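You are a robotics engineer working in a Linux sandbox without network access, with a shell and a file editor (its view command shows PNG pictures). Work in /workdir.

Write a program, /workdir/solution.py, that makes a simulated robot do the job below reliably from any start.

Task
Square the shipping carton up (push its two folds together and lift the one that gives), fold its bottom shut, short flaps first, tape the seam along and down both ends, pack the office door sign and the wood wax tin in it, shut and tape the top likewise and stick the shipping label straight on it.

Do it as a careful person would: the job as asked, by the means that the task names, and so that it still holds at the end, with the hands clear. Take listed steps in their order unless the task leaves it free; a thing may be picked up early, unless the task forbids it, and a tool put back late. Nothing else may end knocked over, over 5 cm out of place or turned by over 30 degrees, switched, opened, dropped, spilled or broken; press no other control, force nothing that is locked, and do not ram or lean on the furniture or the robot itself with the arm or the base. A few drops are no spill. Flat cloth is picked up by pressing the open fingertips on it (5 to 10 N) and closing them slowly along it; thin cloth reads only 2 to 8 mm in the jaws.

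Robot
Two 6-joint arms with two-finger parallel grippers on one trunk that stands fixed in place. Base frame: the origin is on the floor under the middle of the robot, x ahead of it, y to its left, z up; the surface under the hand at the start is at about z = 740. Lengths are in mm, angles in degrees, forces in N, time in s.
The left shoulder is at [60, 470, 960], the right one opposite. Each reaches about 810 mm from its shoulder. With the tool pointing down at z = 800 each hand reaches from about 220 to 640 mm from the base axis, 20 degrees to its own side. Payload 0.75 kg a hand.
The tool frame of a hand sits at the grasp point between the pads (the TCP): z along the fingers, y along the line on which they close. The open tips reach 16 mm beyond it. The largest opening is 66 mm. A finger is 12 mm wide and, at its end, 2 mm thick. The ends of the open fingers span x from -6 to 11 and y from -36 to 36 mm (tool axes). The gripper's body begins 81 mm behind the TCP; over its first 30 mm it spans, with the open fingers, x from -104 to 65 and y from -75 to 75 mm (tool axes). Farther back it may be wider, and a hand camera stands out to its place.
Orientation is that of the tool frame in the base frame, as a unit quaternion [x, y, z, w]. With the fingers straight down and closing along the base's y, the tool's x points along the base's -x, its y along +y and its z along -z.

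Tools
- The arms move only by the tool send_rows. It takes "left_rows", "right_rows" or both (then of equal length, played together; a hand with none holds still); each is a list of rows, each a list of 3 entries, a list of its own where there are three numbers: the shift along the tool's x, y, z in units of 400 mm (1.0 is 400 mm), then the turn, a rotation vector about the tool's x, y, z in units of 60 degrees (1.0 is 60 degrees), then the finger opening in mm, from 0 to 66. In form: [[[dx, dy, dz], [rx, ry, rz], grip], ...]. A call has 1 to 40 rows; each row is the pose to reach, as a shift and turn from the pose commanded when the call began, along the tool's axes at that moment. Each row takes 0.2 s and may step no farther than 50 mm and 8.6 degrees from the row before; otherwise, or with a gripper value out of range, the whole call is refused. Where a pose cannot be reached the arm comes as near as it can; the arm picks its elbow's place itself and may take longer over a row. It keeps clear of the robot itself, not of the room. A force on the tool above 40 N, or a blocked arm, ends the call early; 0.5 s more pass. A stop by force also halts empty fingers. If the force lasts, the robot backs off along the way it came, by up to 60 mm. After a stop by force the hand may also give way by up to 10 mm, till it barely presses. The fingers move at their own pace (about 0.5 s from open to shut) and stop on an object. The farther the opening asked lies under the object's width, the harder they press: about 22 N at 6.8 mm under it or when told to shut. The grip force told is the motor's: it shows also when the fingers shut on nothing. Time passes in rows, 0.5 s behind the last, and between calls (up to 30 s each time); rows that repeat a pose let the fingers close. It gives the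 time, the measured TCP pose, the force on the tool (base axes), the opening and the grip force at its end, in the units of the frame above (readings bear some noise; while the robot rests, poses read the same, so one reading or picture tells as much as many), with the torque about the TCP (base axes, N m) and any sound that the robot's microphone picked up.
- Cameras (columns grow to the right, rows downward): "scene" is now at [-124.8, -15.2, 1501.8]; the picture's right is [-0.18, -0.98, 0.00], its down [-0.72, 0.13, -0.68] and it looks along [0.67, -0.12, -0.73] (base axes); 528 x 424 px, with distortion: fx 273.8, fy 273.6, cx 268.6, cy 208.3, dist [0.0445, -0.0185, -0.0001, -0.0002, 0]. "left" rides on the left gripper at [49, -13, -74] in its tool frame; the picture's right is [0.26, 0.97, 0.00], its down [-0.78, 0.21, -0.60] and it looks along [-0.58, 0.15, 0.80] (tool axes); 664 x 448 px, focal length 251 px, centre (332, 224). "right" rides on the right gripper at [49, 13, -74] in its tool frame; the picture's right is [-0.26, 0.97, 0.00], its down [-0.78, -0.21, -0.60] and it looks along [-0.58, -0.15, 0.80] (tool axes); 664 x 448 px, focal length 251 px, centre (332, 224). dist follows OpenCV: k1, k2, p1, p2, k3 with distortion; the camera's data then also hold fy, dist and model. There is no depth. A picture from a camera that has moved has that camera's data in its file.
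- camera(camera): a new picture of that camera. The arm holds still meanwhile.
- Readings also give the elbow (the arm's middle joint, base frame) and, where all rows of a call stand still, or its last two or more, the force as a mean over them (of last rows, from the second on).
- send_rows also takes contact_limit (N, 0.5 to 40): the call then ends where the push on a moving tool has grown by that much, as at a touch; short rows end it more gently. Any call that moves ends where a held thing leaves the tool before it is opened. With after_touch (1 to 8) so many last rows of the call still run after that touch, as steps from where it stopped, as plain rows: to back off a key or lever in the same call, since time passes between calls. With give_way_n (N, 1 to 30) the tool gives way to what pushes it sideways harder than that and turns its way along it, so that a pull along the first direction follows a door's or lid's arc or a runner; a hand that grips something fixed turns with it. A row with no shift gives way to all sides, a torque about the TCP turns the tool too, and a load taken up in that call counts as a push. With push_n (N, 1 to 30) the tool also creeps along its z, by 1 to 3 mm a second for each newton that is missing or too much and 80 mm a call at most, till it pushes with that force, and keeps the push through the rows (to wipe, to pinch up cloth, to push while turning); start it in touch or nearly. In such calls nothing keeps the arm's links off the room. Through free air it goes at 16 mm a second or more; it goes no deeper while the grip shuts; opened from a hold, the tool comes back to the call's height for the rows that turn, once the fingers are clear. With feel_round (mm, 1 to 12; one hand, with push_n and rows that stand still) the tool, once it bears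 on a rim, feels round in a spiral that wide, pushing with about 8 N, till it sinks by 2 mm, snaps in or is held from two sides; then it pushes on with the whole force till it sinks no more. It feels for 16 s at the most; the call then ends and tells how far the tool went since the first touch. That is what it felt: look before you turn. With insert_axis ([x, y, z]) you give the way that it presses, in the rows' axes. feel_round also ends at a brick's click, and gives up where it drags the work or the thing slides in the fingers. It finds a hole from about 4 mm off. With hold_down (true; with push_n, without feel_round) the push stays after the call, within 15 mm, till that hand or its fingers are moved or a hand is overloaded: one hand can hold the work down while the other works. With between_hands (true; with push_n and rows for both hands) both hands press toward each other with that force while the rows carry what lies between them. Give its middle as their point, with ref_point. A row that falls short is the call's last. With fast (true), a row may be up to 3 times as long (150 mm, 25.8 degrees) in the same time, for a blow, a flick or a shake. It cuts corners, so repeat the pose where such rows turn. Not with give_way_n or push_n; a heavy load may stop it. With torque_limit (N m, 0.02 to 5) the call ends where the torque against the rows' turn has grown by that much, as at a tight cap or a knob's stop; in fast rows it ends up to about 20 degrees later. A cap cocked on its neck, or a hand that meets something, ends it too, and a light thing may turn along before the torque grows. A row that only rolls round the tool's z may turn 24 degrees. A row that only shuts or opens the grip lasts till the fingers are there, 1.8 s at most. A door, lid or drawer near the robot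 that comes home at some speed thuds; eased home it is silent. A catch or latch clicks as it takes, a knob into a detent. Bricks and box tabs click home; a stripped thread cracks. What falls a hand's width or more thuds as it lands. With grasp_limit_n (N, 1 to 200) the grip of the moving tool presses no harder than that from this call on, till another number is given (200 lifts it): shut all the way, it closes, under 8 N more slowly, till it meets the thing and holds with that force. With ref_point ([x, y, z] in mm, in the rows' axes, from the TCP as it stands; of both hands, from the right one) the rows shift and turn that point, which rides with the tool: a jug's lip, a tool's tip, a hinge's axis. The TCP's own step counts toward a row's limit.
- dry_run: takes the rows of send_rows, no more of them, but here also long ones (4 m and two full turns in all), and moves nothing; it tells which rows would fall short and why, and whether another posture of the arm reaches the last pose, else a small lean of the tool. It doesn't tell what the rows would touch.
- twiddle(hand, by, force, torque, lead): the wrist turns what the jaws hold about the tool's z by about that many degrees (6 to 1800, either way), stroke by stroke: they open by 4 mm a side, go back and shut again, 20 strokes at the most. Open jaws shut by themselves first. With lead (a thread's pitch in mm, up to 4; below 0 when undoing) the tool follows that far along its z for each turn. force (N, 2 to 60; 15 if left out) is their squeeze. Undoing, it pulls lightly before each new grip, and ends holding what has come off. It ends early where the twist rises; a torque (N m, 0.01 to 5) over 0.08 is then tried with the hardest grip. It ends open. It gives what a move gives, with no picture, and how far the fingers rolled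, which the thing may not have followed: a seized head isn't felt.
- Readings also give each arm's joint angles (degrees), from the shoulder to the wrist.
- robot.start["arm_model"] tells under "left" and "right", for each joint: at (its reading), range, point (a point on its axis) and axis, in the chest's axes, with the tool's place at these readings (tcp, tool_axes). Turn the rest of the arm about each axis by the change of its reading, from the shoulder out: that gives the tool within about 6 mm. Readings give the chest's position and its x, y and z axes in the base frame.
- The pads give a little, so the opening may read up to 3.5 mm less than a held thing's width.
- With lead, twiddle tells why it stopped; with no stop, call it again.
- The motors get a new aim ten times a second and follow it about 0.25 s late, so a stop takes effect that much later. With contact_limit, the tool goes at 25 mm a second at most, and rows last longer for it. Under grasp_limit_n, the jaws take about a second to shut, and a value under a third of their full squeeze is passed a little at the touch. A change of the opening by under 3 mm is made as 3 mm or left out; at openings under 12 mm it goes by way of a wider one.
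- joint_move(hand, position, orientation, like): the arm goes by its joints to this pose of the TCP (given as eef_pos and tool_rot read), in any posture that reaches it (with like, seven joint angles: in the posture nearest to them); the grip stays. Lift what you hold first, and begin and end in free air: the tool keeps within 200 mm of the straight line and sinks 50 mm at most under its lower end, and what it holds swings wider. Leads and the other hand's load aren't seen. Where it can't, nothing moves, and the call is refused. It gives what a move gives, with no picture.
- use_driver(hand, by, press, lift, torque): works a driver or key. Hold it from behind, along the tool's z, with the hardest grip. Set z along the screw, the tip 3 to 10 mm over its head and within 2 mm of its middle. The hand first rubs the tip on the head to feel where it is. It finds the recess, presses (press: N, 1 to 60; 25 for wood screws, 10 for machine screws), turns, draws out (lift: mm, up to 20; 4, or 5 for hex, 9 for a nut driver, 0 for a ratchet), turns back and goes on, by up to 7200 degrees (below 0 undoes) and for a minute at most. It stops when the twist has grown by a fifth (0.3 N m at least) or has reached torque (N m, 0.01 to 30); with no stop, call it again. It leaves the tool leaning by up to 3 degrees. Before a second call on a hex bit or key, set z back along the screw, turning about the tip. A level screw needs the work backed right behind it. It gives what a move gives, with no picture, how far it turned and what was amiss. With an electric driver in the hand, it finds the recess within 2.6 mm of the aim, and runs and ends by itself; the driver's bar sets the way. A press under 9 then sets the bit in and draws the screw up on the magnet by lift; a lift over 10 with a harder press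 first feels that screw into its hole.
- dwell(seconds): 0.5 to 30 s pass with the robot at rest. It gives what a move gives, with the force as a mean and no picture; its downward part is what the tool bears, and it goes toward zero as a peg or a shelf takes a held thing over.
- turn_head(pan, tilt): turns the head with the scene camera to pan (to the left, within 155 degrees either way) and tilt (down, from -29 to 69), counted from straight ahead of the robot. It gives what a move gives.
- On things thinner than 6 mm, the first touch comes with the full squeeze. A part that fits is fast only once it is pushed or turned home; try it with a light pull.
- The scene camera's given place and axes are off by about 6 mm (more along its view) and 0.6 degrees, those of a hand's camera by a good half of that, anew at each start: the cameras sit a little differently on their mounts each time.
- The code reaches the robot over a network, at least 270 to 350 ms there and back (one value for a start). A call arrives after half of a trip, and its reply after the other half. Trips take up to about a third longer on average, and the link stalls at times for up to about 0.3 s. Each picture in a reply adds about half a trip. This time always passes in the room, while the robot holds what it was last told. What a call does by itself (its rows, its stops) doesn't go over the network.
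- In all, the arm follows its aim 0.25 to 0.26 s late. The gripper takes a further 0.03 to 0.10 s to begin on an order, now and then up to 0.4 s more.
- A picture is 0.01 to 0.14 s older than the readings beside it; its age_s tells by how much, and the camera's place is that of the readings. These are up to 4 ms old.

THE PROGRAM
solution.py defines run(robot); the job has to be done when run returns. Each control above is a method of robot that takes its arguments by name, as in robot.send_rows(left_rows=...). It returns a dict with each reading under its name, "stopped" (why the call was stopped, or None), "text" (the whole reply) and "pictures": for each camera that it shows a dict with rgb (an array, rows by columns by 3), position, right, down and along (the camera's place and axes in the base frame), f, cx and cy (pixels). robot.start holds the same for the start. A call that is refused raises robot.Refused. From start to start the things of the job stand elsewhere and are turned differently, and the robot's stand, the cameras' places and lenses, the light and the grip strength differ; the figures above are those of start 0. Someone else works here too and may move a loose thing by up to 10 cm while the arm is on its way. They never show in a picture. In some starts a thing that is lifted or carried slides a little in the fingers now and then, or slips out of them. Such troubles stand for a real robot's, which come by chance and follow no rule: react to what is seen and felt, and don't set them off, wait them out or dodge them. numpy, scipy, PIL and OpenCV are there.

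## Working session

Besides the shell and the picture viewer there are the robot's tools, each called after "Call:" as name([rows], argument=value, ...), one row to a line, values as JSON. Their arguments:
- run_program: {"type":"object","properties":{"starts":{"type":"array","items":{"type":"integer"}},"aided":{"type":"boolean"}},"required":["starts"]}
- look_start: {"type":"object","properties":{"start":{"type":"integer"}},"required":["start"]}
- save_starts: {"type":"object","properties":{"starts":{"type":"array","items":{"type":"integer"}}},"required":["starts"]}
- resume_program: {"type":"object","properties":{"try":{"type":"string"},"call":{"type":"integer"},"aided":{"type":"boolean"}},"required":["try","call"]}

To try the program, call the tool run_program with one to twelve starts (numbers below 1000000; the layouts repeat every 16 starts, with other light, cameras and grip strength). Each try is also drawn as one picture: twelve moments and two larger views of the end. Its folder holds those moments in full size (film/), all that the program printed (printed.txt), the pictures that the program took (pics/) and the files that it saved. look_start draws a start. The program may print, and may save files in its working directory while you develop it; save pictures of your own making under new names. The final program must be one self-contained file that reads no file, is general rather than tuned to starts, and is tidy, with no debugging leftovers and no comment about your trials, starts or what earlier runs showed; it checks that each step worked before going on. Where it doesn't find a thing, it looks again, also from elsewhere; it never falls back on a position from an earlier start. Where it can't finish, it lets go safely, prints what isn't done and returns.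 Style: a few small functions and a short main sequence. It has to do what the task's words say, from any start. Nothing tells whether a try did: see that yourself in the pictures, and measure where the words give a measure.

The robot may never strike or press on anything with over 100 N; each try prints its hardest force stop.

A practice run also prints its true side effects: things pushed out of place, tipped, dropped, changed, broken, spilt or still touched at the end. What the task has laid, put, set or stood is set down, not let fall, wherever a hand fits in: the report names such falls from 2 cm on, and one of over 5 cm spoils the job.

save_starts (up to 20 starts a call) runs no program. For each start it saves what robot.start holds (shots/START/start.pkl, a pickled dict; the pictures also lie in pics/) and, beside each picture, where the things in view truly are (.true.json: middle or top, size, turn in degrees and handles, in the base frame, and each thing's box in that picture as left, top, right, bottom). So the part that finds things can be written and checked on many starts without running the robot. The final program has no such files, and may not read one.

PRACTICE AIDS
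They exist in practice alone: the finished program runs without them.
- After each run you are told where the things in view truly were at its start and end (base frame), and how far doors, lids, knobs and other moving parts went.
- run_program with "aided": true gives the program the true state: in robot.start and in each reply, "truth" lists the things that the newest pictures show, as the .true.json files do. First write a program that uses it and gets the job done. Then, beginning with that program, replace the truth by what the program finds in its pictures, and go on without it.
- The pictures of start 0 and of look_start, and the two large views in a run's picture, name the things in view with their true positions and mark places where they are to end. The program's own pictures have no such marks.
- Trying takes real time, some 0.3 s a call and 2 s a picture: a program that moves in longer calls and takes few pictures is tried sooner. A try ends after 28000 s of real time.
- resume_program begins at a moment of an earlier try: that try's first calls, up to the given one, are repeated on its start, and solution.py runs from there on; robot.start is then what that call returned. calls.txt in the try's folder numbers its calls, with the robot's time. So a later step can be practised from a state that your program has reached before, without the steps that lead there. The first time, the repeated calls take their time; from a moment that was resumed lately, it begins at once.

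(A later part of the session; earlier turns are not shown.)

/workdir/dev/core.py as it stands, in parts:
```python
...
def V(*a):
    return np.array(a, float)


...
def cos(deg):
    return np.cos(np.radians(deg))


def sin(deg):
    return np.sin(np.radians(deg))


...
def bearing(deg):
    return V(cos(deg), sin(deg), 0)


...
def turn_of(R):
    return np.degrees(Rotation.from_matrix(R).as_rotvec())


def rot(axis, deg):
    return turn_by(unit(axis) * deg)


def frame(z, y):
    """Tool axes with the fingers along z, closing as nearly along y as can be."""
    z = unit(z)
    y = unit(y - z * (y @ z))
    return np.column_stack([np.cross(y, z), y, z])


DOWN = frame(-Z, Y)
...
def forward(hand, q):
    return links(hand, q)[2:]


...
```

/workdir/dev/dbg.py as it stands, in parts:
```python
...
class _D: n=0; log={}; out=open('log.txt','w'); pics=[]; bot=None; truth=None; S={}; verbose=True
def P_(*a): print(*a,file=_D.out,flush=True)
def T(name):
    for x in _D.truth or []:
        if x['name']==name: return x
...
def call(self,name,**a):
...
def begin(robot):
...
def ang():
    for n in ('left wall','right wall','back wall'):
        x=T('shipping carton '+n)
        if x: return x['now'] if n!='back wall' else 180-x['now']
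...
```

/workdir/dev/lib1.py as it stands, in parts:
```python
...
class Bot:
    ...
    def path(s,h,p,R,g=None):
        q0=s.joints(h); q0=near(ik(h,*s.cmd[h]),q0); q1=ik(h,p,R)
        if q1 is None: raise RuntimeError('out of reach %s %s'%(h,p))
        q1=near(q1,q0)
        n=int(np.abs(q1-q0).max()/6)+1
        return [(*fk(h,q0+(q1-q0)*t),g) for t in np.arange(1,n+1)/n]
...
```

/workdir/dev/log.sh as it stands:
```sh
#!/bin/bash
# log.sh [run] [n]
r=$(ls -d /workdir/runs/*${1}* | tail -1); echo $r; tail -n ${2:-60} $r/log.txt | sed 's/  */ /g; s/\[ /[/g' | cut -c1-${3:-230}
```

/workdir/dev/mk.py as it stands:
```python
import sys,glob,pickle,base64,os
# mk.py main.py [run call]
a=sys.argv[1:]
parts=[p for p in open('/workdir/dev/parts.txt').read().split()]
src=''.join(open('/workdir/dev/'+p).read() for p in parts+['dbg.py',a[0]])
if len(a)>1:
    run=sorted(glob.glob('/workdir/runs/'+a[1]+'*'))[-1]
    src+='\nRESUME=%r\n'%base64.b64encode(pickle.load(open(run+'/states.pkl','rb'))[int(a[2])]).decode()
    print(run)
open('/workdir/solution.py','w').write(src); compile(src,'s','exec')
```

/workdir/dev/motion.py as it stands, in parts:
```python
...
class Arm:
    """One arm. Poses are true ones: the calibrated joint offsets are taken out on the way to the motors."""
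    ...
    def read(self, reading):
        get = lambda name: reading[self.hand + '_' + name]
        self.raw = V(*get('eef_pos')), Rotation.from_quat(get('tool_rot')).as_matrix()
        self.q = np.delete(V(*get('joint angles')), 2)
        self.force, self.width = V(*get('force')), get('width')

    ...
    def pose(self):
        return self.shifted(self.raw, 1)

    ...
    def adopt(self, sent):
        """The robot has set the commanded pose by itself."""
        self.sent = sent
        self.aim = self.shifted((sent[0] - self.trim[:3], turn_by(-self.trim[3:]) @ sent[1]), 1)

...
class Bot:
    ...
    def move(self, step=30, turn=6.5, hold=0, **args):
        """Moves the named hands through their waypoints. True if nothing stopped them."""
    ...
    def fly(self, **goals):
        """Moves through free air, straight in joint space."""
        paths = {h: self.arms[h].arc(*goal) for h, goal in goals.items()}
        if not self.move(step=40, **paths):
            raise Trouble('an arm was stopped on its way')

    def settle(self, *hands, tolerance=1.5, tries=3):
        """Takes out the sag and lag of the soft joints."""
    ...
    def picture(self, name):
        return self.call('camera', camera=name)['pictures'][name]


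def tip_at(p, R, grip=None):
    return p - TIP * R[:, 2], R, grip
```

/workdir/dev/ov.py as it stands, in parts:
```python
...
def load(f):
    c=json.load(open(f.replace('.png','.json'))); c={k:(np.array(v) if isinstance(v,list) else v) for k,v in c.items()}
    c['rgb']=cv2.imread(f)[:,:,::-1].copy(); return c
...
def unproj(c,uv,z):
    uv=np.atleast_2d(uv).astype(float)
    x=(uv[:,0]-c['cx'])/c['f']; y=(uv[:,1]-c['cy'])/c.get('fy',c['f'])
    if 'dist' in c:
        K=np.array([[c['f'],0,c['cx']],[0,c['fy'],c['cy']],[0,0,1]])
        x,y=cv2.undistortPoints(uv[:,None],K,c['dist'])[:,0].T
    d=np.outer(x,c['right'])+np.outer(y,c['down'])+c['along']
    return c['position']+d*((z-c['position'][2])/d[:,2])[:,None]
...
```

View /tmp/m.png

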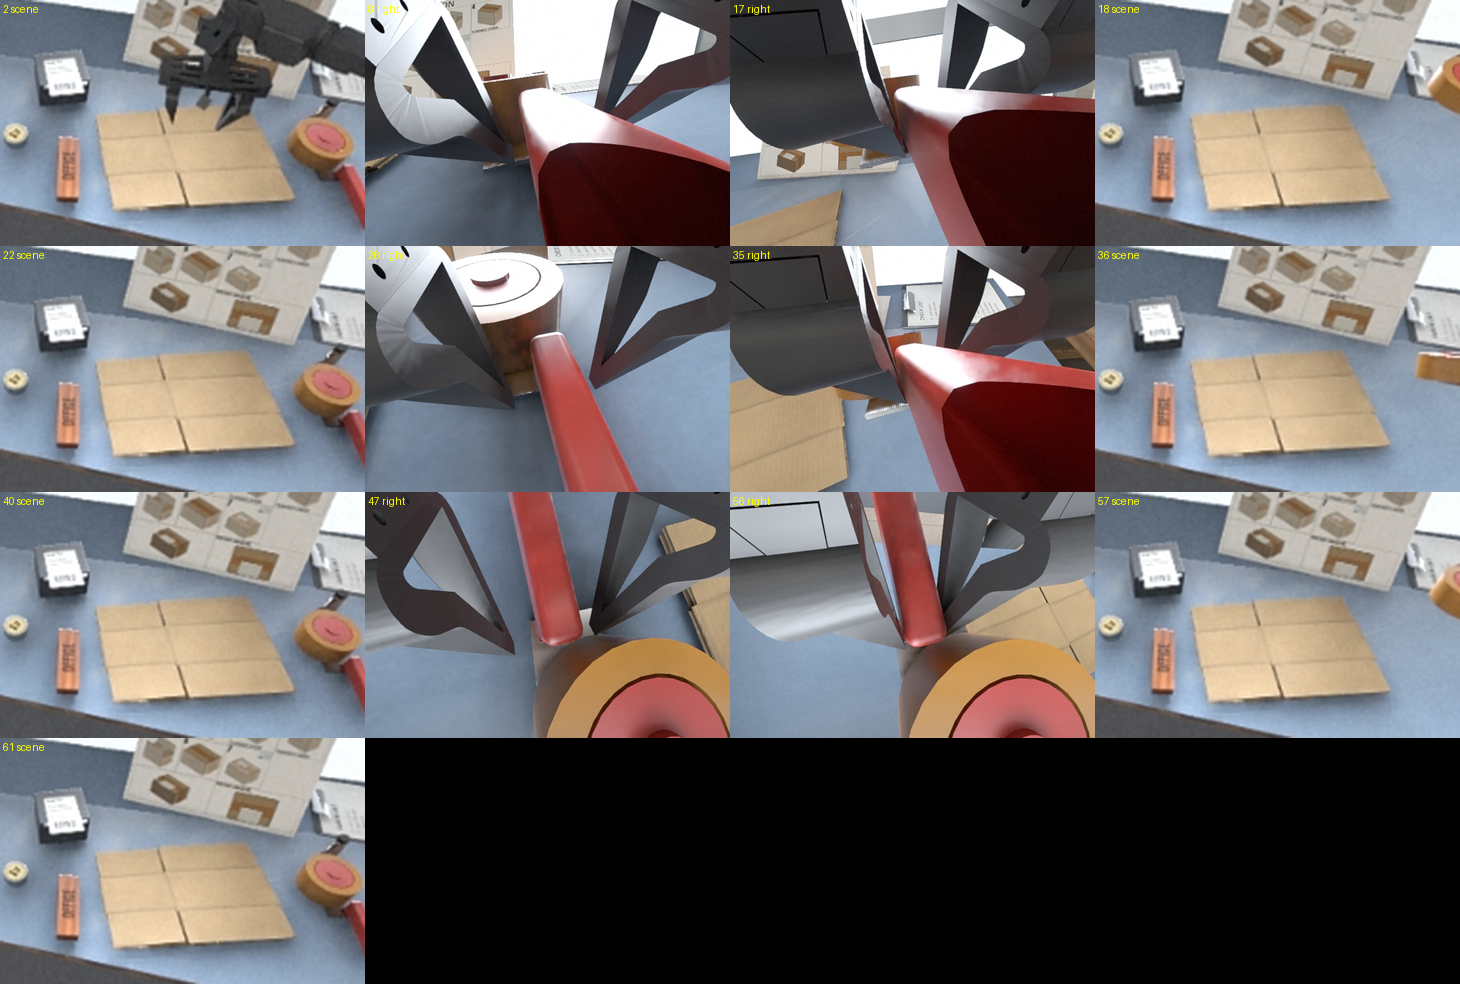

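```bash
cd /workdir; sed 's/  */ /g; s/\[ /[/g; s/Bw=178 C\[415, -100, 742\] y-73 t0//; s/lw=2//; s/rw=2//' runs/013_start9/log.txt | grep -v "gun C" | cut -c1-170 | head -64; cat > /tmp/a.py <<'E'
exec(open('dev/core.py').read()+open('dev/motion.py').read())
import pickle
np.set_printoptions(precision=1,suppress=True)
for n,name,c,arms,tr in pickle.load(open('runs/013_start9/pics.pkl','rb')):
    if name=='right':
        a=Arm.__new__(Arm); a.__dict__.update(arms['right']); p,R=a.raw; p2,R2=forward('right',a.q)
        g=[x for x in tr if x['name']=='red tape gun'][0]
        print(n,a.q,p,p2-p,turn_of(R2@R.T),R.T@(V(*c['position'])-p),g)
E
python3 /tmp/a.py
```

```text
#1 2s L[251 327 1000] e[1 -3 0][0 0 0] F[2 -1 0] w66.1  
#2 pic scene  
variant 35 1 [0.6 0.1 -0.8] [1. 0.2 0. ]
#3 9s R[438 -478 851] e[1 4 -5][1 0 0] F[4 0 0] w55.9  
#4 13s R[436 -479 766] e[-1 3 0][1 0 0] F[-3 0 4] w55.9  
#5 14s R[437 -480 766] e[0 2 0][0 0 0] F[-3 1 4] w56.2  
#6 15s R[438 -480 766] e[1 2 0][0 0 0] F[-2 1 4] w55.9  
#7 16s R[438 -480 766] e[1 2 0][0 0 1] F[-1 2 3] w56.2  
#8 pic right   
#9 19s R[437 -482 766] e[0 1 0][0 0 0] F[-2 2 4] w22.4   
#10 20s R[434 -483 776] e[-3 -1 -10][0 1 1] F[3 0 -7] w22.0  G[478, -468, 777] y12 t4  
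#11 22s R[433 -483 796] e[-4 -1 -10][0 2 0] F[3 0 -6] w22.0  G[479, -470, 797] y11 t4 
#12 23s R[430 -484 823] e[-7 -1 -13][0 2 1] F[1 0 -5] w22.0  G[480, -471, 828] y11 t4 
#13 25s R[429 -483 851] e[-8 0 -15][0 2 1] F[0 1 -6] w22.0  G[482, -469, 859] y11 t2 
#14 26s R[429 -483 890] e[-8 -1 -16][0 2 1] F[0 1 -8] w22.0  G[484, -467, 901] y11 t1 
#15 28s R[429 -485 929] e[-8 -2 -17][0 2 1] F[0 0 -7] w22.0  G[485, -466, 941] y12 t1 
#17 pic right  G[485, -466, 943] y12 t1 
#18 pic scene  G[485, -466, 943] y12 t1 
#19 39s R[435 -486 769] e[-2 -3 -1][0 0 0] F[-2 -1 0] w22.0  G[478, -470, 771] y10 t2  
#20 40s R[435 -486 768] e[-2 -3 -2][0 0 0] F[-1 0 2] w55.9   
#21 42s R[433 -483 876] e[-4 -1 -10][0 1 0] F[0 0 -1] w55.9  
#22 pic scene  
variant 0 1 [0. 0. -1.] [1. 0.2 0. ]
#23 49s R[435 -500 856] e[-4 -6 -3][0 0 0] F[-3 -1 0] w55.9  
#24 54s R[440 -499 770] e[2 -4 1][0 0 0] F[0 0 2] w55.9   
#25 55s R[438 -494 769] e[0 0 0][0 0 0] F[-1 0 1] w55.9   
#26 pic right  
#27 58s R[438 -494 768] e[0 1 -1][0 0 0] F[0 0 3] w21.7  
#28 59s R[432 -493 776] e[-7 1 -13][0 2 0] F[3 -1 -6] w21.7  G[472, -469, 776] y10 t3 
#29 60s R[428 -493 794] e[-10 1 -15][0 2 0] F[1 -1 -7] w22.0  G[469, -468, 789] y10 t8 
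#30 62s R[428 -493 823] e[-11 2 -16][0 3 0] F[0 0 -7] w22.0  G[468, -467, 811] y11 t17 
#31 63s R[428 -493 853] e[-10 2 -16][0 3 0] F[1 1 -6] w22.0  G[468, -467, 833] y11 t27
#32 65s R[429 -493 892] e[-9 1 -17][0 3 0] F[1 1 -6] w21.7  G[465, -467, 860] y12 t41
#33 66s R[430 -494 931] e[-8 1 -18][0 3 0] F[1 1 -6] w21.7  G[464, -467, 897] y12 t44
#35 pic right  G[465, -468, 899] y12 t44 
#36 pic scene  G[465, -468, 899] y12 t44 
#37 77s R[438 -494 772] e[0 0 -1][0 0 0] F[0 0 0] w22.0  G[479, -470, 772] y10 t2  
#38 79s R[438 -494 772] e[-1 0 -1][0 0 0] F[1 0 2] w55.9   
#39 80s R[432 -494 876] e[-7 1 -13][0 2 0] F[0 0 -2] w55.9  
#40 pic scene  
variant 30 -1 [0.5 0.1 -0.9] [1. 0.2 0. ]
#41 85s R[442 -473 859] e[-3 2 -7][0 1 1] F[3 0 -1] w55.9  
#42 89s R[436 -493 849] e[-3 3 -7][0 1 1] F[2 0 -2] w55.9  
#43 93s R[437 -495 766] e[-1 1 0][0 0 0] F[0 0 2] w55.9  
#44 94s R[437 -494 765] e[-1 2 -1][0 0 0] F[-1 0 1] w55.9  
#45 95s R[437 -494 765] e[-2 2 -1][0 0 1] F[-3 0 1] w55.9  
#46 96s R[437 -496 765] e[-1 0 -1][0 0 0] F[-4 1 1] w55.9  
#47 pic right  
#48 99s R[439 -497 766] e[0 -1 0][0 0 0] F[-2 1 0] w22.0  
#49 100s R[437 -497 776] e[-2 -1 -10][0 1 0] F[2 0 -7] w22.0  G[478, -471, 777] y10 t3 
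#50 101s R[436 -497 796] e[-2 -1 -10][0 1 0] F[2 0 -6] w21.7  G[474, -470, 794] y11 t5 
#51 103s R[432 -497 823] e[-7 -1 -13][0 2 0] F[0 0 -6] w21.7  G[467, -470, 819] y11 t7 
#52 104s R[432 -498 852] e[-6 -1 -14][0 2 0] F[1 0 -7] w21.7  G[466, -472, 847] y11 t7 
#53 106s R[432 -499 891] e[-7 -3 -15][0 2 0] F[1 0 -6] w21.7  G[464, -474, 885] y11 t8 
#54 108s R[433 -499 929] e[-5 -3 -17][0 3 0] F[0 1 -7] w21.7  G[465, -475, 924] y11 t8 
#56 pic right  G[466, -476, 926] y11 t8
#57 pic scene  G[466, -476, 926] y11 t8
#58 118s R[440 -501 770] e[2 -4 0][0 0 0] F[-1 1 -1] w21.7  G[484, -476, 773] y10 t2 
#59 121s R[440 -501 770] e[2 -5 0][0 0 0] F[1 1 1] w55.9  
#60 122s R[436 -499 876] e[-2 -3 -10][0 1 0] F[0 0 -2] w55.9  
#61 pic scene  
8 [ -7.3  22.7 138.6 -36.3 -18.5  19.1] [ 437.7 -480.3  766.4] [ 0.6 -0.3 -0.2] [-0.   0.  -0.1] [ 48.5  13.1 -73.1] {'name': 'red tape gun', 'centre': [478.0, -458.0, 769.0], 'size': [307.0, 125.0, 58.0], 'yaw': 11.0, 'tilt': 0, 'foot_top_z': [740.0, 798.0], 'handles': [[389.0, -493.0, 769.0]]}
17 [  -8.3   -7.8  131.7 -155.3  -27.3  141. ] [ 429.9 -485.   930.3] [ 0.5 -0.3 -0.6] [-0.   0.2 -0.1] [ 48.   12.7 -73. ] {'name': 'red tape gun', 'centre': [485.0, -466.0, 943.0], 'size': [307.0, 125.0, 58.0], 'yaw': 12.0, 'tilt': 1, 'foot_top_z': [910.0, 975.0], 'handles': [[397.0, -502.0, 944.0]]}
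26 [ -3.6  27.  113.6  -0.2  39.5 -13.5] [ 438.1 -494.2  768.5] [ 0.9 -0.1 -0.3] [ 0.  -0.1  0.1] [ 47.5  13.4 -72.6] {'name': 'red tape gun', 'centre': [478.0, -470.0, 769.0], 'size': [307.0, 125.0, 58.0], 'yaw': 10.0, 'tilt': 0, 'foot_top_z': [740.0, 798.0], 'handles': [[389.0, -503.0, 769.0]]}
35 [ -3.7   8.7 103.9   0.   70.1 -13.7] [ 431.3 -493.9  932.9] [ 0.2 -0.1 -0.5] [0.1 0.  0. ] [ 48.1  12.9 -73.5] {'name': 'red tape gun', 'centre': [465.0, -468.0, 899.0], 'size': [307.0, 125.0, 58.0], 'yaw': 12.0, 'tilt': 44, 'foot_top_z': [768.0, 1029.0], 'handles': [[403.0, -499.0, 963.0]]}
47 [ -8.4  22.1 135.4 124.9  10.4  39.2] [ 437.4 -495.8  764.8] [ 0.5 -0.1 -0.4] [-0.1 -0.   0.1] [ 49.1  12.8 -73.4] {'name': 'red tape gun', 'centre': [482.0, -471.0, 769.0], 'size': [307.0, 125.0, 58.0], 'yaw': 9.0, 'tilt': 0, 'foot_top_z': [740.0, 798.0], 'handles': [[392.0, -503.0, 769.0]]}
56 [ -9.5  -5.6 127.   16.8  33.3 149.2] [ 433.8 -500.4  931.2] [ 0.7 -0.1  0.1] [-0.  -0.1  0.1] [ 48.9  12.7 -73.3] {'name': 'red tape gun', 'centre': [466.0, -476.0, 926.0], 'size': [307.0, 125.0, 58.0], 'yaw': 11.0, 'tilt': 8, 'foot_top_z': [875.0, 977.0], 'handles': [[378.0, -510.0, 938.0]]}
```

```bash
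cd /workdir; cat > dev/lay.py <<'E'
import json,glob,numpy as np,cv2
W=[]
for s in range(16):
    th={}
    for f in glob.glob(f'/workdir/shots/{s}/pics/*.true.json'):
        t=json.load(open(f))
        for x in (t if isinstance(t,list) else t['things']): th[x['name']]=x
    k=.36; im=np.full((260,400,3),255,np.uint8)
    P=lambda x,y:(int((400-y)*k),int((850-x)*k))
    def rect(c,sz,yaw,col,off=(0,0)):
        u=np.array([np.cos(np.radians(yaw)),np.sin(np.radians(yaw))]); v=np.array([-u[1],u[0]]); c=np.array(c[:2])+u*off[0]+v*off[1]
        cv2.polylines(im,[np.array([P(*(c+u*a*sz[0]/2+v*b*sz[1]/2)) for a,b in((1,1),(1,-1),(-1,-1),(-1,1))])],True,col,1,cv2.LINE_AA)
    for x in range(200,900,100): cv2.line(im,P(x,400),P(x,-720),(230,230,230))
    for y in range(-700,500,100): cv2.line(im,P(850,y),P(130,y),(230,230,230) if y else (170,170,170))
    cv2.circle(im,P(60,470),int(590*k),(200,200,255)); cv2.circle(im,P(60,470),int(737*k),(200,200,255)); cv2.circle(im,P(60,-470),int(590*k),(200,255,200)); cv2.circle(im,P(60,-470),int(737*k),(200,255,200))
    for n,x in th.items():
        if n=='shipping carton': rect(x['centre'],(370,253),x['yaw'],(30,120,180),(75,0))
        elif 'size' in x and 'centre' in x: rect(x['centre'],x['size'],x['yaw'],(0,0,200) if 'gun' in n else (0,0,0))
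    import sys; sys.path.insert(0,'/workdir/dev'); from ov import load,unproj
    c=load(f'/workdir/shots/{s}/pics/000_scene.png'); I=c['rgb'].astype(float); m=((I[...,2]>I[...,0]*1.15)&(I[...,2]>60)&(I[...,2]<235)).astype(np.uint8)
    m=cv2.morphologyEx(m,cv2.MORPH_OPEN,np.ones((3,3)))
    for u in range(0,528,4):
        r=np.nonzero(m[:,u])[0]
        if len(r):
            p=unproj(c,[u,r[-1]+.5],740)[0]
            if p[0]<600: cv2.circle(im,P(*p[:2]),1,(255,0,0))
    cv2.putText(im,str(s),(3,14),0,.5,(0,0,0)); im[0]=0; im[:,0]=0; W.append(im)
cv2.imwrite('/tmp/m.png',np.vstack([np.hstack(W[i:i+4]) for i in range(0,16,4)]))
E
python3 dev/lay.py
```

```text
(no output)
```

View /tmp/m.png

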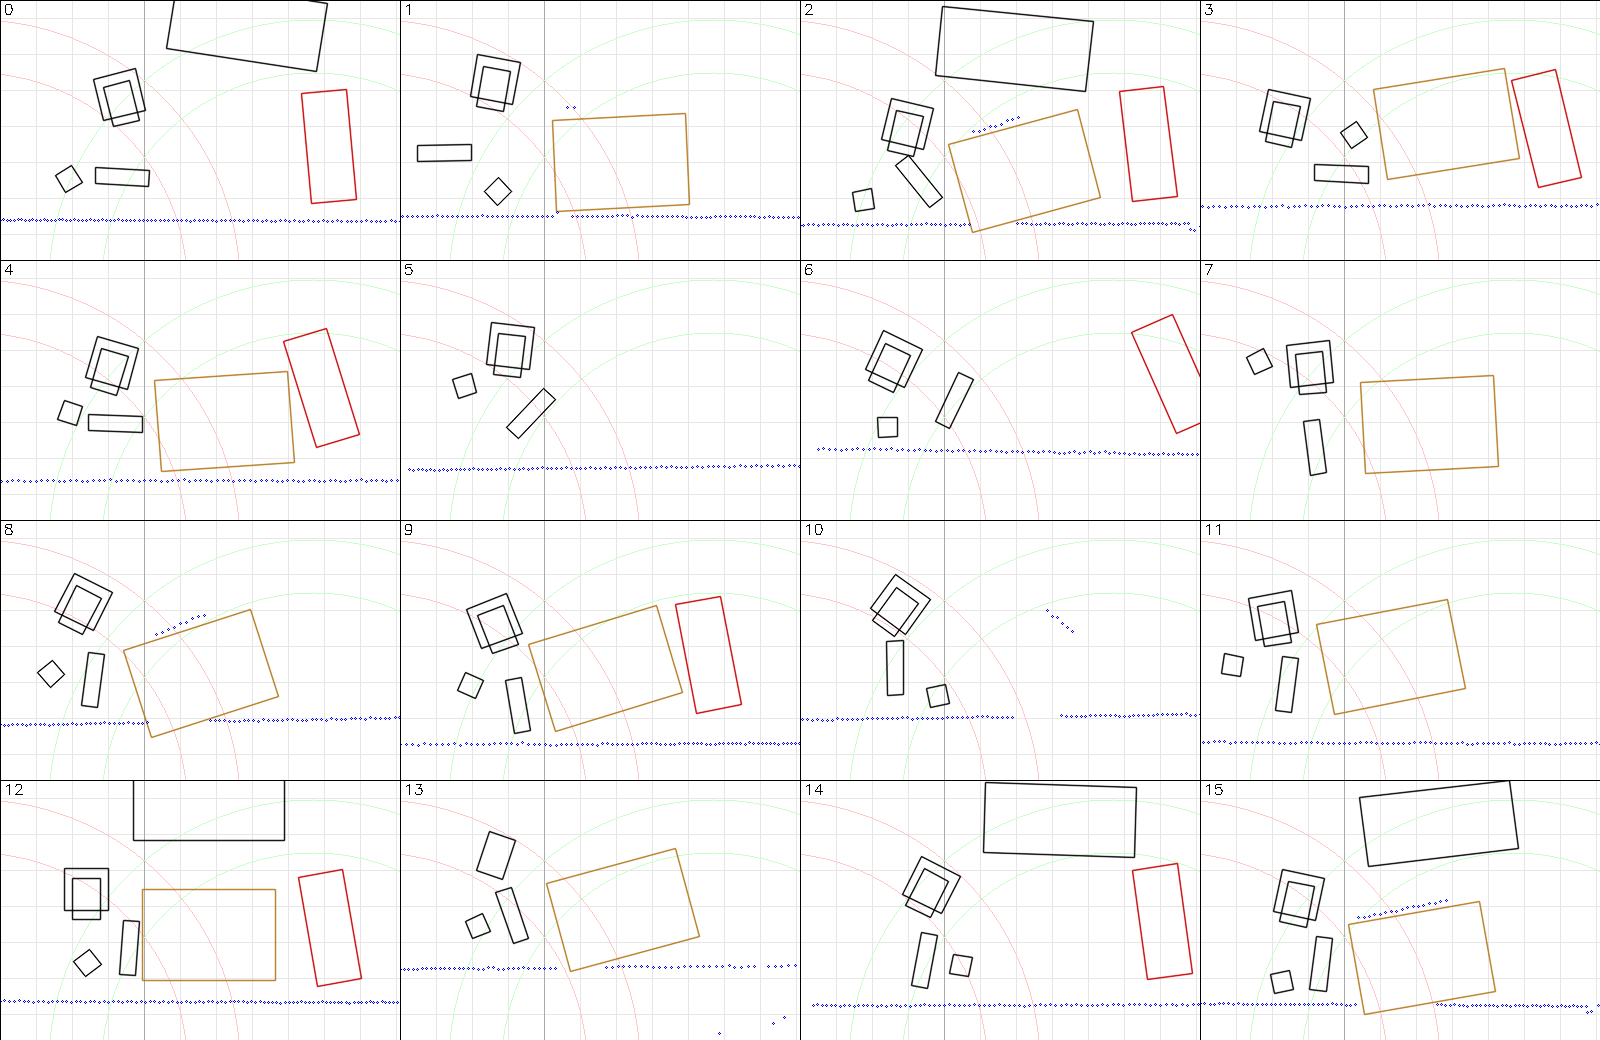

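```bash
cd /workdir; sed -n '/^def run/,$p' runs/009_start11/solution.py; sed -n '/^def run/,$p' runs/010_start11/solution.py; cat runs/009_start11/log.txt runs/010_start11/log.txt | sed 's/  */ /g' | cut -c1-220; ls runs/009_start11 runs/010_start11
```

```text
def run(robot):
    b=Bot(robot); r=robot.start
    o,u,v=cframe(r)
    # pull the carton towards the robot first
    p=o+u*100-v*10-u*25
    b.go(right=tip(p+Z*40,DOWN,66),quiet=True); b.go(right=tip(p-Z*5,DOWN,66),contact_limit=6)
    r=b.go(right=(b.cmd['right'][0]-Z*2+V(-60,20,0),),step=15); state(r)
    r=b.go(right=(b.cmd['right'][0]+Z*60,),quiet=True)
    for gl,gr in ((0,12),(0,16),(0,8),(4,12),(4,18)):
        o,u,v=cframe(r)
        P=lambda a,bb,z:o+u*a+v*bb+Z*z
        RL=rot(v,-33)@frame(-Z,-u); RR=rot(v,33)@frame(-Z,-u)
        print('---',gl,gr,ik('left',*tip(P(-125,-30,3),RL)[:2]),ik('right',*tip(P(275,-30,3),RR)[:2]))
        b.fly(left=tip(P(-125,-30,60),RL,gl),right=tip(P(280,-30,60),RR,gr),quiet=True)
        b.go(left=tip(P(-125,-30,20),RL,gl),right=tip(P(280,-30,25),RR,gr),quiet=True)
        b.go(left=tip(P(-125,-30,-15),RL,gl),contact_limit=5,quiet=True)
        b.go(right=tip(P(280,-30,-15),RR,gr),contact_limit=5,quiet=True)
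        pl=b.cmd['left'][0]-Z*4; pr=b.cmd['right'][0]-Z*1; print(b.cmd['left'][0],b.cmd['right'][0])
        b.go(left=(pl+u*15,),right=(pr-u*20,),step=5)
        for d in (40,60):
            r=b.go(left=(pl+u*(15+(d-20)*.4),),right=(pr-u*d+Z*(d-20)*.2,),step=5); state(r)
            if ang(r)>5 or r['stopped']: break
        if ang(r)>5: break
        r=b.go(right=(b.cmd['right'][0]+Z*20,),step=3); state(r)
        b.cam('right')
        if ang(r)>5: break
        r=b.go(left=[(pl,),(pl+Z*50,)],right=[(pr,),(pr+Z*50,)],quiet=True)
    b.cam('scene'); b.cam('left')
def run(robot):
    b=Bot(robot); r=robot.start
    o,u,v=cframe(r)
    P=lambda a,bb,z:o+u*a+v*bb+Z*z
    u0=unit(V(np.cos(np.radians(-82)),np.sin(np.radians(-82)),0)); v0=np.cross(Z,u0)
    RL=rot(v0,-33)@frame(-Z,-u0); RR=rot(v0,33)@frame(-Z,-u0)
    b.cmd={'left':(V(370.1,59.6,753.4),RL),'right':(V(412.3,-266.2,788.3),RR)}; b.grip={'left':0,'right':12}; b.n=12
    pr,_=b.pose('right'); pl,_=b.pose('left')
    a0=np.radians(ang(r)); H=pr-u*150*np.cos(a0)-Z*150*np.sin(a0)
    arc=lambda a,rr:(H+u*rr*np.cos(np.radians(a))+Z*(rr*np.sin(np.radians(a))+4),)
    r=b.go(right=[arc(15,125),arc(20,130),arc(25,135)],step=6); state(r)
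    r=b.go(left=(pl+u*4,),right=[arc(35,138),arc(45,140)],step=8); state(r)
    RL2=rot(v,-43)@frame(-Z,-u)
    r=b.go(left=(pl+u*4+RL[:,2]*16-RL2[:,2]*16,RL2),right=[arc(55,140),arc(65,140)],step=8); state(r); b.cam('scene')
    r=b.go(right=[arc(80,140),arc(92,140)],step=8); state(r); b.cam('scene')
    r=b.go(right=[arc(70,145),arc(50,165)],step=8); state(r); b.cam('scene')
    r=robot.dwell(seconds=5); b.n+=1; state(r)
runs/009_start11:
calls.txt
film
film.png
pics
printed.txt
solution.py

runs/010_start11:
calls.txt
film
film.png
pics
printed.txt
solution.py
states.pklcat: runs/009_start11/log.txt: No such file or directory
cat: runs/010_start11/log.txt: No such file or directory
```

View /workdir/runs/010_start11/film.png

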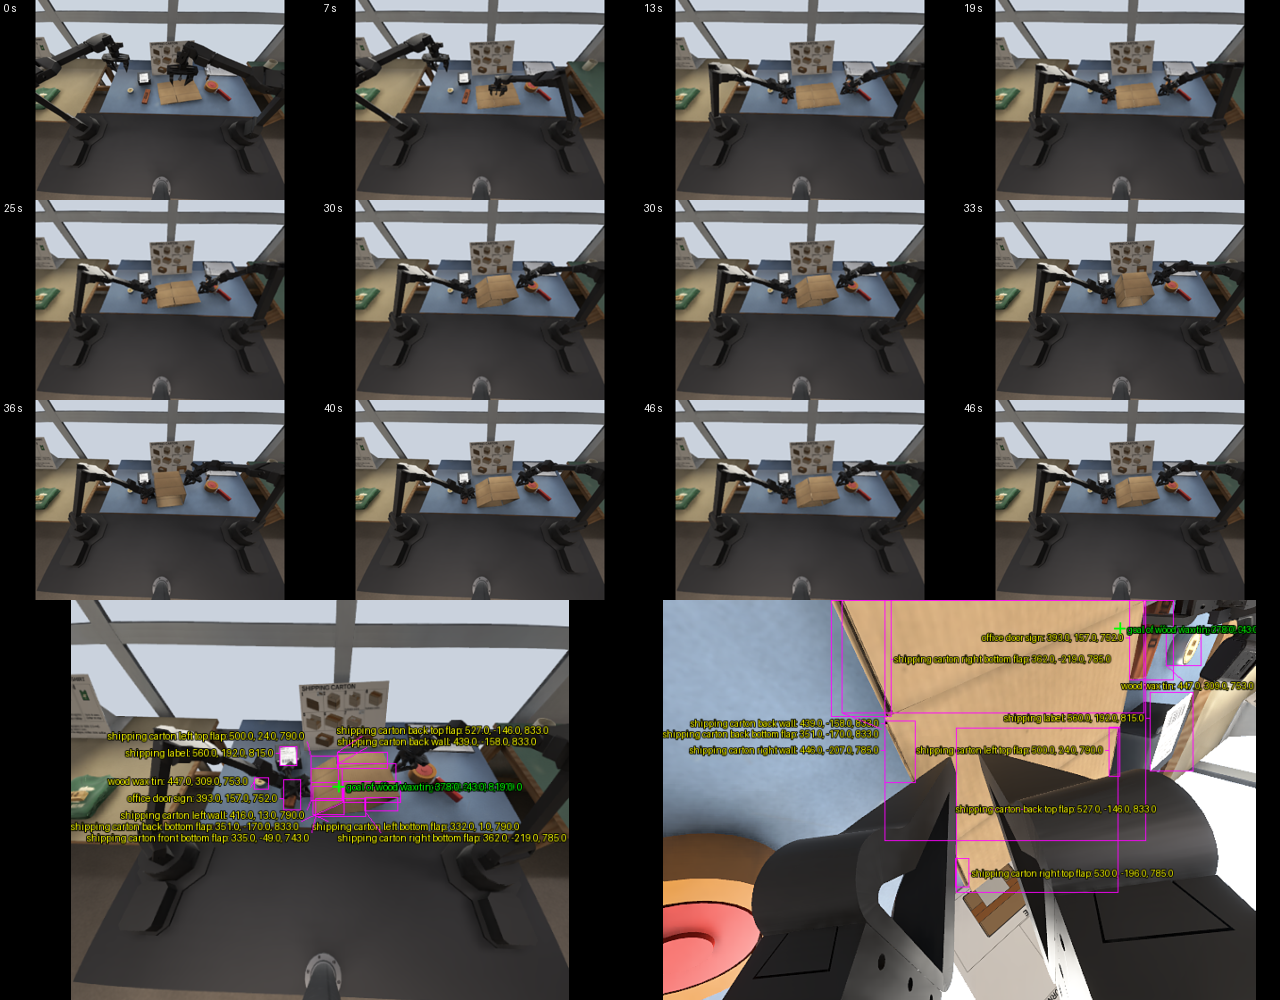

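```bash
cd /workdir; for r in 008_start11 009_start11 010_start11; do echo == $r; sed 's/  */ /g; s/\[ /[/g' runs/$r/printed.txt | cut -c1-200 | head -44; done; sed -n '/^def run/,$p' runs/008_start11/solution.py; ls runs/009_start11/pics
```

```text
== 008_start11
#2 5s r cmd [465.4 -156.5 751. ] err [-0.9 1.4 18.3] [-0. 0.3 0.2] F [-0.5, 0.2, 2.3] w 65.8 stopped in row 2 (right hand): the force on the tool changed by as much as was asked; the 
#3 7s r cmd [404.5 -135.1 767.3] err [6.9 -1.2 2.4] [0.2 -0.3 -0.3] F [5.8, 1.8, 2.9] w 66.1 
 i[390, -43, 821] y-91 tNone [434, -42, 744] y-91 t1 Bw=178 Bbf=0 fbf=0 lw=2 Btf=0 lbf=0 ftf=-0 ltf=0
--- 0 12 [37.6 40.6 97.8 54.4 32.5 -8.1] [6.1 29.8 122.8 58.9 39.1 136.3]
 ! ['right hand out of reach, approached as far as the arm can: row 19 (row 19: joint 6 at its end (1 is at the shoulder); short by 7.0 mm and 6.0 degrees)']
Traceback (most recent call last):
 File "solution.py", line 115, in run
 b.go(left=tip(P(-125,-30,60),RL,gl),right=tip(P(280,-30,60),RR,gr),quiet=True)
 ~~~~^^^^^^^^^^^^^^^^^^^^^^^^^^^^^^^^^^^^^^^^^^^^^^^^^^^^^^^^^^^^^^^^^^^^^^^^^^
 File "solution.py", line 61, in go
 s.last=s.r.send_rows(**rows,**kw); s.n+=1
 ~~~~~~~~~~~~~^^^^^^^^^^^^^
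Refused: row 1 steps farther than a row can; nothing moved
== 009_start11
#2 5s r cmd [460.7 -131.9 751. ] err [-0.7 1.3 18.8] [0.1 0.2 -0.3] F [-1.1, -0.3, 1.5] w 65.8 stopped in row 2 (right hand): the force on the tool changed by as much as was asked; the 
#3 7s r cmd [400. -110.6 767.8] err [7.8 -2.3 2.2] [0.1 -0.3 -0. ] F [5.6, 2.2, 3.3] w 66.1 
 i[368, -45, 818] y-82 tNone [412, -38, 742] y-82 t0 Bw=178 fbf=0 lw=2 Bbf=0 lbf=0 ftf=0 Btf=0 ltf=0
--- 0 12 [43.4 35.6 109.1 68.1 21.5 -10.4] [5.8 33.6 113.6 49.1 46. -41.3]
[365.8 90.3 757.4] [420.7 -325.6 761.3]
#9 19s l cmd [367.9 75.4 753.4] err [1.7 4. 3.6] [0. -0.2 0.2] F [-4.4, 7.7, 6.3] w 0.0 
#9 19s r cmd [417.9 -305.8 760.3] err [2.7 -1.1 1.3] [-0.4 -0.8 0.2] F [-1.1, -0.8, -0.1] w 12.2 
#10 21s l cmd [369. 67.5 753.4] err [3.9 8.8 3.1] [0.4 -0. 0.6] F [-7.1, 13.7, 10.6] w 0.0 
#10 21s r cmd [415.1 -286. 764.3] err [7.1 -19.1 -3.8] [-1. -0.4 -1.6] F [-1.9, -10.7, 5.0] w 10.7 
 i[368, -41, 819] y-82 tNone [413, -34, 742] y-82 t0 lw=2 lbf=0 Bw=178 fbf=0 Bbf=0 ltf=0 ftf=0 Btf=0
#11 23s l cmd [370.1 59.6 753.4] err [6.4 15.6 3. ] [0.6 0.2 0.9] F [-12.2, 22.5, 18.3] w 0.0 
#11 23s r cmd [412.3 -266.2 768.3] err [16.2 -39.7 -7.7] [-1.9 -0.8 -4. ] F [-0.1, -18.4, 1.3] w 9.3 
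 i[373, -42, 819] y-81 tNone [417, -36, 742] y-81 t0 lw=2 lbf=0 Bw=178 fbf=0 Bbf=0 ltf=0 ftf=0 Btf=0
#12 25s r cmd [412.3 -266.2 788.3] err [19.7 -38.4 -8. ] [-2. -1.3 -4.7] F [3.4, -16.6, -1.7] w 9.3 
 i[376, -43, 819] y-81 tNone [420, -36, 742] y-81 t0 lw=10 lbf=0 Bw=170 fbf=0 ltf=0 Bbf=0 ftf=0 Btf=0
== 010_start11
#13 28s r cmd [427.9 -279.3 816.5] err [7.8 -20.4 -7.9] [-0.1 -0. -1.9] F [0.6, -8.3, -1.4] w 11.0 
 i[379, -45, 819] y-81 tNone [423, -37, 742] y-81 t0 lw=21 lbf=0 Bw=159 fbf=0 ltf=0 Bbf=0 ftf=0 Btf=0
#14 30s l cmd [379. 70.7 756.1] err [4.6 5.8 0.1] [0.5 -0.1 0.9] F [-1.5, 4.6, 4.8] w 0.0 
#14 30s r cmd [424.2 -256.3 858.4] err [7.1 -16.2 -6.3] [0. 0.2 -1.3] F [0.2, -6.9, 0.0] w 11.6 
 i[380, -42, 819] y-81 tNone [424, -35, 742] y-81 t0 lw=41 lbf=0 Bw=139 ltf=0 fbf=0 Bbf=0 ftf=0 Btf=0
#15 32s l cmd [378.5 72.9 754.4] err [11.2 1. 10.2] [-0.4 -1.6 1. ] F [-0.2, 5.4, 15.5] w 0.0 
#15 32s r cmd [418. -216.9 886.3] err [8.6 -14.1 -1.3] [0.4 -0.3 -1.3] F [-1.1, -6.5, 5.3] w 11.9 
 i[382, -43, 821] y-81 tNone [426, -34, 744] y-81 t1 lw=64 lbf=0 Bw=116 ltf=0 fbf=0 Bbf=0 ftf=0 Btf=0
#17 36s r cmd [408. -153.7 899.4] err [6.3 -10.7 2.4] [0.5 -0.6 -0.7] F [-1.5, -5.9, 4.8] w 11.9 
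 i[382, -44, 822] y-81 tNone [425, -35, 745] y-81 t2 lw=92 lbf=0 rbf=-0 ltf=0 Bw=88 fbf=1 Bbf=0 ftf=0 Btf=0
#19 40s r cmd [425.3 -263.2 885.8] err [2.3 1.8 -3.6] [0.6 0. 0.5] F [2.6, 1.2, -0.9] w 12.2 
 i[379, -43, 819] y-82 tNone [423, -36, 743] y-82 t0 lw=36 lbf=0 Bw=144 rbf=-0 Bbf=0 ltf=0 fbf=1 Btf=0 ftf=0
 i[378, -43, 819] y-82 tNone [423, -37, 743] y-82 t0 lw=36 lbf=0 Bw=144 rbf=-0 Bbf=0 ltf=0 fbf=1 Btf=0 ftf=0
def run(robot):
    b=Bot(robot); r=robot.start
    o,u,v=cframe(r)
    # pull the carton towards the robot first
    p=o+u*100-v*10
    b.go(right=tip(p+Z*40,DOWN,66),quiet=True); b.go(right=tip(p-Z*5,DOWN,66),contact_limit=6)
    r=b.go(right=(b.cmd['right'][0]-Z*2+V(-60,20,0),),step=15); state(r)
    r=b.go(right=(b.cmd['right'][0]+Z*60,),quiet=True)
    for gl,gr in ((0,12),(0,16),(0,8),(4,12),(4,18)):
        o,u,v=cframe(r)
        P=lambda a,bb,z:o+u*a+v*bb+Z*z
        RL=rot(v,-33)@frame(-Z,-u); RR=rot(v,33)@frame(-Z,u)
        print('---',gl,gr,ik('left',*tip(P(-125,-30,3),RL)[:2]),ik('right',*tip(P(275,-30,3),RR)[:2]))
        b.go(left=tip(P(-125,-30,60),RL,gl),right=tip(P(280,-30,60),RR,gr),quiet=True)
        b.go(left=tip(P(-125,-30,20),RL,gl),right=tip(P(280,-30,25),RR,gr),quiet=True)
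        b.go(left=tip(P(-125,-30,-15),RL,gl),contact_limit=5,quiet=True)
        b.go(right=tip(P(280,-30,-15),RR,gr),contact_limit=5,quiet=True)
        pl=b.cmd['left'][0]-Z*4; pr=b.cmd['right'][0]-Z*1; print(b.cmd['left'][0],b.cmd['right'][0])
        b.go(left=(pl+u*15,),right=(pr-u*20,),step=5)
        for d in (40,60):
            r=b.go(left=(pl+u*(15+(d-20)*.4),),right=(pr-u*d+Z*(d-20)*.2,),step=5); state(r)
            if ang(r)>5 or r['stopped']: break
        if ang(r)>5: break
        r=b.go(right=(b.cmd['right'][0]+Z*20,),step=3); state(r)
        b.cam('right')
        if ang(r)>5: break
        r=b.go(left=[(pl,),(pl+Z*50,)],right=[(pr,),(pr+Z*50,)],quiet=True)
    b.cam('scene'); b.cam('left')
000_left.json
000_left.png
000_right.json
000_right.png
000_scene.json
000_scene.png
017_right.json
017_right.png
018_scene.json
018_scene.png
019_left.json
019_left.png
```

```bash
cd /workdir; cat >> dev/dbg.py <<'E'
KNOWN={(415,-100):{'right':(-0.8,0.43,-1.0,1.46,1.9,-1.63),'left':(1.36,1.0,-.15,-3.79,.88,3.93)},
 8:{'left':(.35,-.91,.65,1.13,-2.81,2.28),'right':(.79,-.66,.72,-1.66,-1.16,1.87)},
 12:{'left':(.11,-.2,-1.26,-.23,.18,-1.42),'right':(0,-2.09,1.46,2.06,-2.58,4.48)}}
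KNOWN[9]=KNOWN[(415,-100)]
def known(b,s):
    for h,a in b.arms.items(): a.offsets=V(*KNOWN[s][h]); a.adopt(a.sent)
def full():
    for x in _D.truth or []:
        if x['name'].startswith('shipping'): P_('     ',{k:v for k,v in x.items() if k not in('box','moves','shut_open')})
E
cat > dev/e5.py <<'E'
def run(robot):
    b=begin(robot); R_,L_=b.right,b.left; known(b,8)
    b.fly(left=(V(250,330,1000),DOWN,0),right=(V(300,-420,1000),DOWN,14)); b.picture('scene')
    c=T('shipping carton'); u=bearing(c['yaw']); v=np.cross(Z,u); o=V(*c['centre'][:2],740)
    P=lambda a,bb,z:o+u*a+v*bb+Z*z
    RL=rot(v,-33)@frame(-Z,-u); RR=rot(v,33)@frame(-Z,-u)
    vv=-10
    b.fly(left=tip_at(P(-128,vv,70),RL,0),right=tip_at(P(284,vv,70),RR,14))
    b.move(left=tip_at(P(-128,vv,22),RL),right=tip_at(P(284,vv,26),RR)); b.settle('left','right',tolerance=3)
    b.move(left=tip_at(P(-128,vv,-15),RL),contact_limit=5)
    b.move(right=tip_at(P(284,vv,-15),RR),contact_limit=5)
    pl=L_.aim[0]-Z*3; pr=R_.aim[0]-Z*1
    b.move(left=(pl+u*15,),right=(pr-u*20,),step=5)
    b.move(left=(pl+u*32,),right=(pr-u*58,),step=5); b.picture('right')
    C0=R_.pose[0]
    b.move(right=(R_.aim[0]+Z*28,),step=3)
    if ang()<5: return
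    H=C0-u*150-Z*5
    arc=lambda a,lead=0,rad=150:(H+u*(rad*cos(a)-lead)+Z*(rad*sin(a)+2),)
    b.move(right=[arc(15,25),arc(20,20),arc(25,16)],step=6)
    RL2=rot(v,-45)@frame(-Z,-u)
    b.move(left=(pl+u*22+RL[:,2]*16-RL2[:,2]*16+Z*3,RL2),right=[arc(35,14),arc(45,14),arc(55,14),arc(65,14)],step=8)
    b.move(right=[arc(75,14,149),arc(85,14,148),arc(97,14,147)],step=8); b.picture('scene'); b.picture('right')
    b.move(left=[(L_.aim[0]-u*30+Z*20,),(L_.aim[0]-u*100+Z*200,)])
    for a in (110,120,130,140,148):
        b.move(right=[arc(a-5,12,147),arc(a,12,147)],step=8)
    b.picture('scene')
    b.move(right=[arc(a,4,152) for a in (140,130,120,110,100,90)]+[arc(90,0,200)],step=10); b.picture('scene'); full()
    b.call('dwell',seconds=10); b.picture('scene')
E
python3 dev/mk.py e5.py
```

```text
(no output)
```

Call:
run_program(starts=[8], aided=true)

```text
start 8: the program ran to its end; ended at 23 s after 13 calls; force stops 0; side effects: order box is still touched; picture: runs/014_start8/film.png
truly, at the start (base frame, mm): shipping carton middle [401.0, -87.0, 742.0], turned -72.0 degrees; office door sign middle [406.0, 142.0, 752.0], turned -7.0 degrees; shipping carton inside top [358.0, -101.0, 818.0], turned -72.0 degrees; wood wax tin middle [423.0, 258.0, 753.0], turned -49.0 degrees; shipping label middle [599.0, 179.0, 815.0], turned -117.0 degrees; shipping carton left bottom flap middle [309.0, -80.0, 748.0], turned to 0.0 degrees (shut 90.0, open 0.0); shipping carton front bottom flap middle [316.0, -115.0, 742.0], turned to 0.0 degrees (shut 90.0, open 0.0); shipping carton left wall middle [390.0, -54.0, 748.0], turned to 2.0 degrees (shut 90.0, open 0.0); shipping carton left top flap middle [470.0, -27.0, 748.0], turned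 to 0.0 degrees (shut 90.0, open 0.0); shipping carton back bottom flap middle [363.0, -257.0, 751.0], turned to 0.0 degrees (shut 90.0, open 0.0); shipping carton front top flap middle [485.0, -59.0, 742.0], turned to 0.0 degrees (shut 90.0, open 0.0); shipping carton back wall middle [448.0, -229.0, 751.0], turned to 178.0 degrees (shut 90.0, open 0.0); label feeder middle [622.0, 167.0, 777.0], turned -117.0 degrees; shipping carton back top flap middle [532.0, -202.0, 751.0], turned to 0.0 degrees (shut 90.0, open 0.0)
truly, at the end (base frame, mm): shipping carton middle [403.0, -93.0, 742.0], turned -72.0 degrees; office door sign middle [406.0, 142.0, 752.0], turned -7.0 degrees; shipping carton inside top [361.0, -107.0, 818.0], turned -72.0 degrees; wood wax tin middle [423.0, 258.0, 753.0], turned -49.0 degrees; shipping label middle [599.0, 179.0, 815.0], turned -117.0 degrees; shipping carton left wall middle [392.0, -60.0, 748.0], turned to 2.0 degrees (shut 90.0, open 0.0); shipping carton back wall middle [450.0, -236.0, 751.0], turned to 178.0 degrees (shut 90.0, open 0.0); shipping carton right bottom flap middle [380.0, -296.0, 744.0], turned to -0.0 degrees (shut 90.0, open 0.0); shipping carton left bottom flap middle [311.0, -87.0, 748.0], turned to 0.0 degrees (shut 90.0, open 0.0); shipping carton left top flap middle [473.0, -33.0, 748.0], turned to 0.0 degrees (shut 90.0, open 0.0); shipping carton back bottom flap middle [366.0, -264.0, 751.0], turned to 0.0 degrees (shut 90.0, open 0.0); shipping carton back top flap middle [534.0, -208.0, 751.0], turned to 0.0 degrees (shut 90.0, open 0.0); shipping carton front bottom flap middle [319.0, -121.0, 742.0], turned to 0.0 degrees (shut 90.0, open 0.0); shipping carton front top flap middle [487.0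, -65.0, 742.0], turned to 0.0 degrees (shut 90.0, open 0.0); red tape gun middle [510.0, -458.0, 769.0], turned -6.0 degrees; label feeder middle [622.0, 167.0, 777.0], turned -117.0 degrees
truly, parts that move: shipping carton left bottom flap turns from 90 (shut) to 0 (open) degrees: 0 at the start, 0 to 0 on the way, 0 at the end; shipping carton front bottom flap turns from 90 (shut) to 0 (open) degrees: 0 at the start, 0 to 0 on the way, 0 at the end; shipping carton left wall turns from 90 (shut) to 0 (open) degrees: 2 at the start, 2 to 2 on the way, 2 at the end; shipping carton left top flap turns from 90 (shut) to 0 (open) degrees: 0 at the start, 0 to 0 on the way, 0 at the end; shipping carton back bottom flap turns from 90 (shut) to 0 (open) degrees: 0 at the start, 0 to 0 on the way, 0 at the end; shipping carton front top flap turns from 90 (shut) to 0 (open) degrees: 0 at the start, 0 to 0 on the way, 0 at the end; shipping carton back wall turns from 90 (shut) to 0 (open) degrees: 178 at the start, 178 to 178 on the way, 178 at the end; shipping carton back top flap turns from 90 (shut) to 0 (open) degrees: 0 at the start, 0 to 0 on the way, 0 at the end
```

```bash
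cd /workdir; dev/log.sh "" 50 260; python3 dev/show.py - - 3 0.6
```

```text
/workdir/runs/014_start8
#1 3s L[250 327 1000] e[0 -3 0][-1 0 0] F[2 -2 1] w0.0 R[301 -418 999] e[1 2 -1][1 0 0] F[2 0 2] w13.6 Bw=178 C[401, -87, 742] y-72 t0
#2 pic scene Bw=178 C[401, -87, 742] y-72 t0
#3 7s L[349 42 825] e[0 2 2][0 0 0] F[-1 3 1] w0.0 R[476 -363 823] e[-5 5 -1][1 1 0] F[-4 0 1] w13.6 Bw=178 C[401, -87, 742] y-72 t0 lw=2
#4 8s L[349 40 778] e[0 0 3][0 0 0] F[0 2 1] w0.0 R[478 -363 781] e[-4 6 1][1 1 0] F[-4 0 3] w13.6 Bw=178 C[401, -87, 742] y-72 t0 lw=2
#5 10s L[349 40 775] e[0 0 -1][0 0 0] F[-1 1 1] w0.0 R[481 -364 780] e[-1 4 0][1 0 0] F[-5 1 4] w13.3 Bw=178 C[401, -87, 742] y-72 t0 lw=2
#6 11s R[482 -365 779] e[1 3 0][0 0 1] F[-5 2 3] w13.3 Bw=178 C[401, -87, 742] y-72 t0 lw=2
#7 12s R[483 -368 779] e[1 1 -1][0 0 1] F[-3 2 4] w12.9 Bw=178 C[401, -87, 742] y-72 t0 lw=2
#8 14s L[350 39 758] e[1 -1 -3][0 0 0] F[1 -3 2] w0.0 STOP row 2 (left hand): the force on the tool changed by as much as w Bw=178 C[401, -87, 742] y-72 t0 lw=2
#9 15s R[482 -367 776] e[0 2 -1][0 0 1] F[-1 0 -1] w13.6 STOP row 1 (right hand): the force on the tool changed by as much as Bw=178 C[401, -87, 742] y-72 t0 lw=2
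#10 17s L[358 29 758] e[4 3 0][0 0 1] F[-2 3 2] w0.0 R[479 -355 775] e[4 -6 -1][0 0 0] F[4 -2 1] w13.6 Bw=178 C[401, -87, 742] y-72 t0 lw=2
#11 19s L[365 15 758] e[6 5 0][0 0 1] F[-2 6 5] w0.0 R[466 -317 775] e[2 -3 -1][0 0 1] F[4 1 -2] w13.6 Bw=178 C[403, -92, 742] y-72 t0 lw=2
#12 pic right Bw=178 C[403, -93, 742] y-72 t0 lw=2
#13 23s R[465 -316 802] e[1 -3 -3][0 0 1] F[3 1 -2] w13.6 Bw=178 C[403, -93, 742] y-72 t0 lw=2
/workdir/runs/014_start8 2
```

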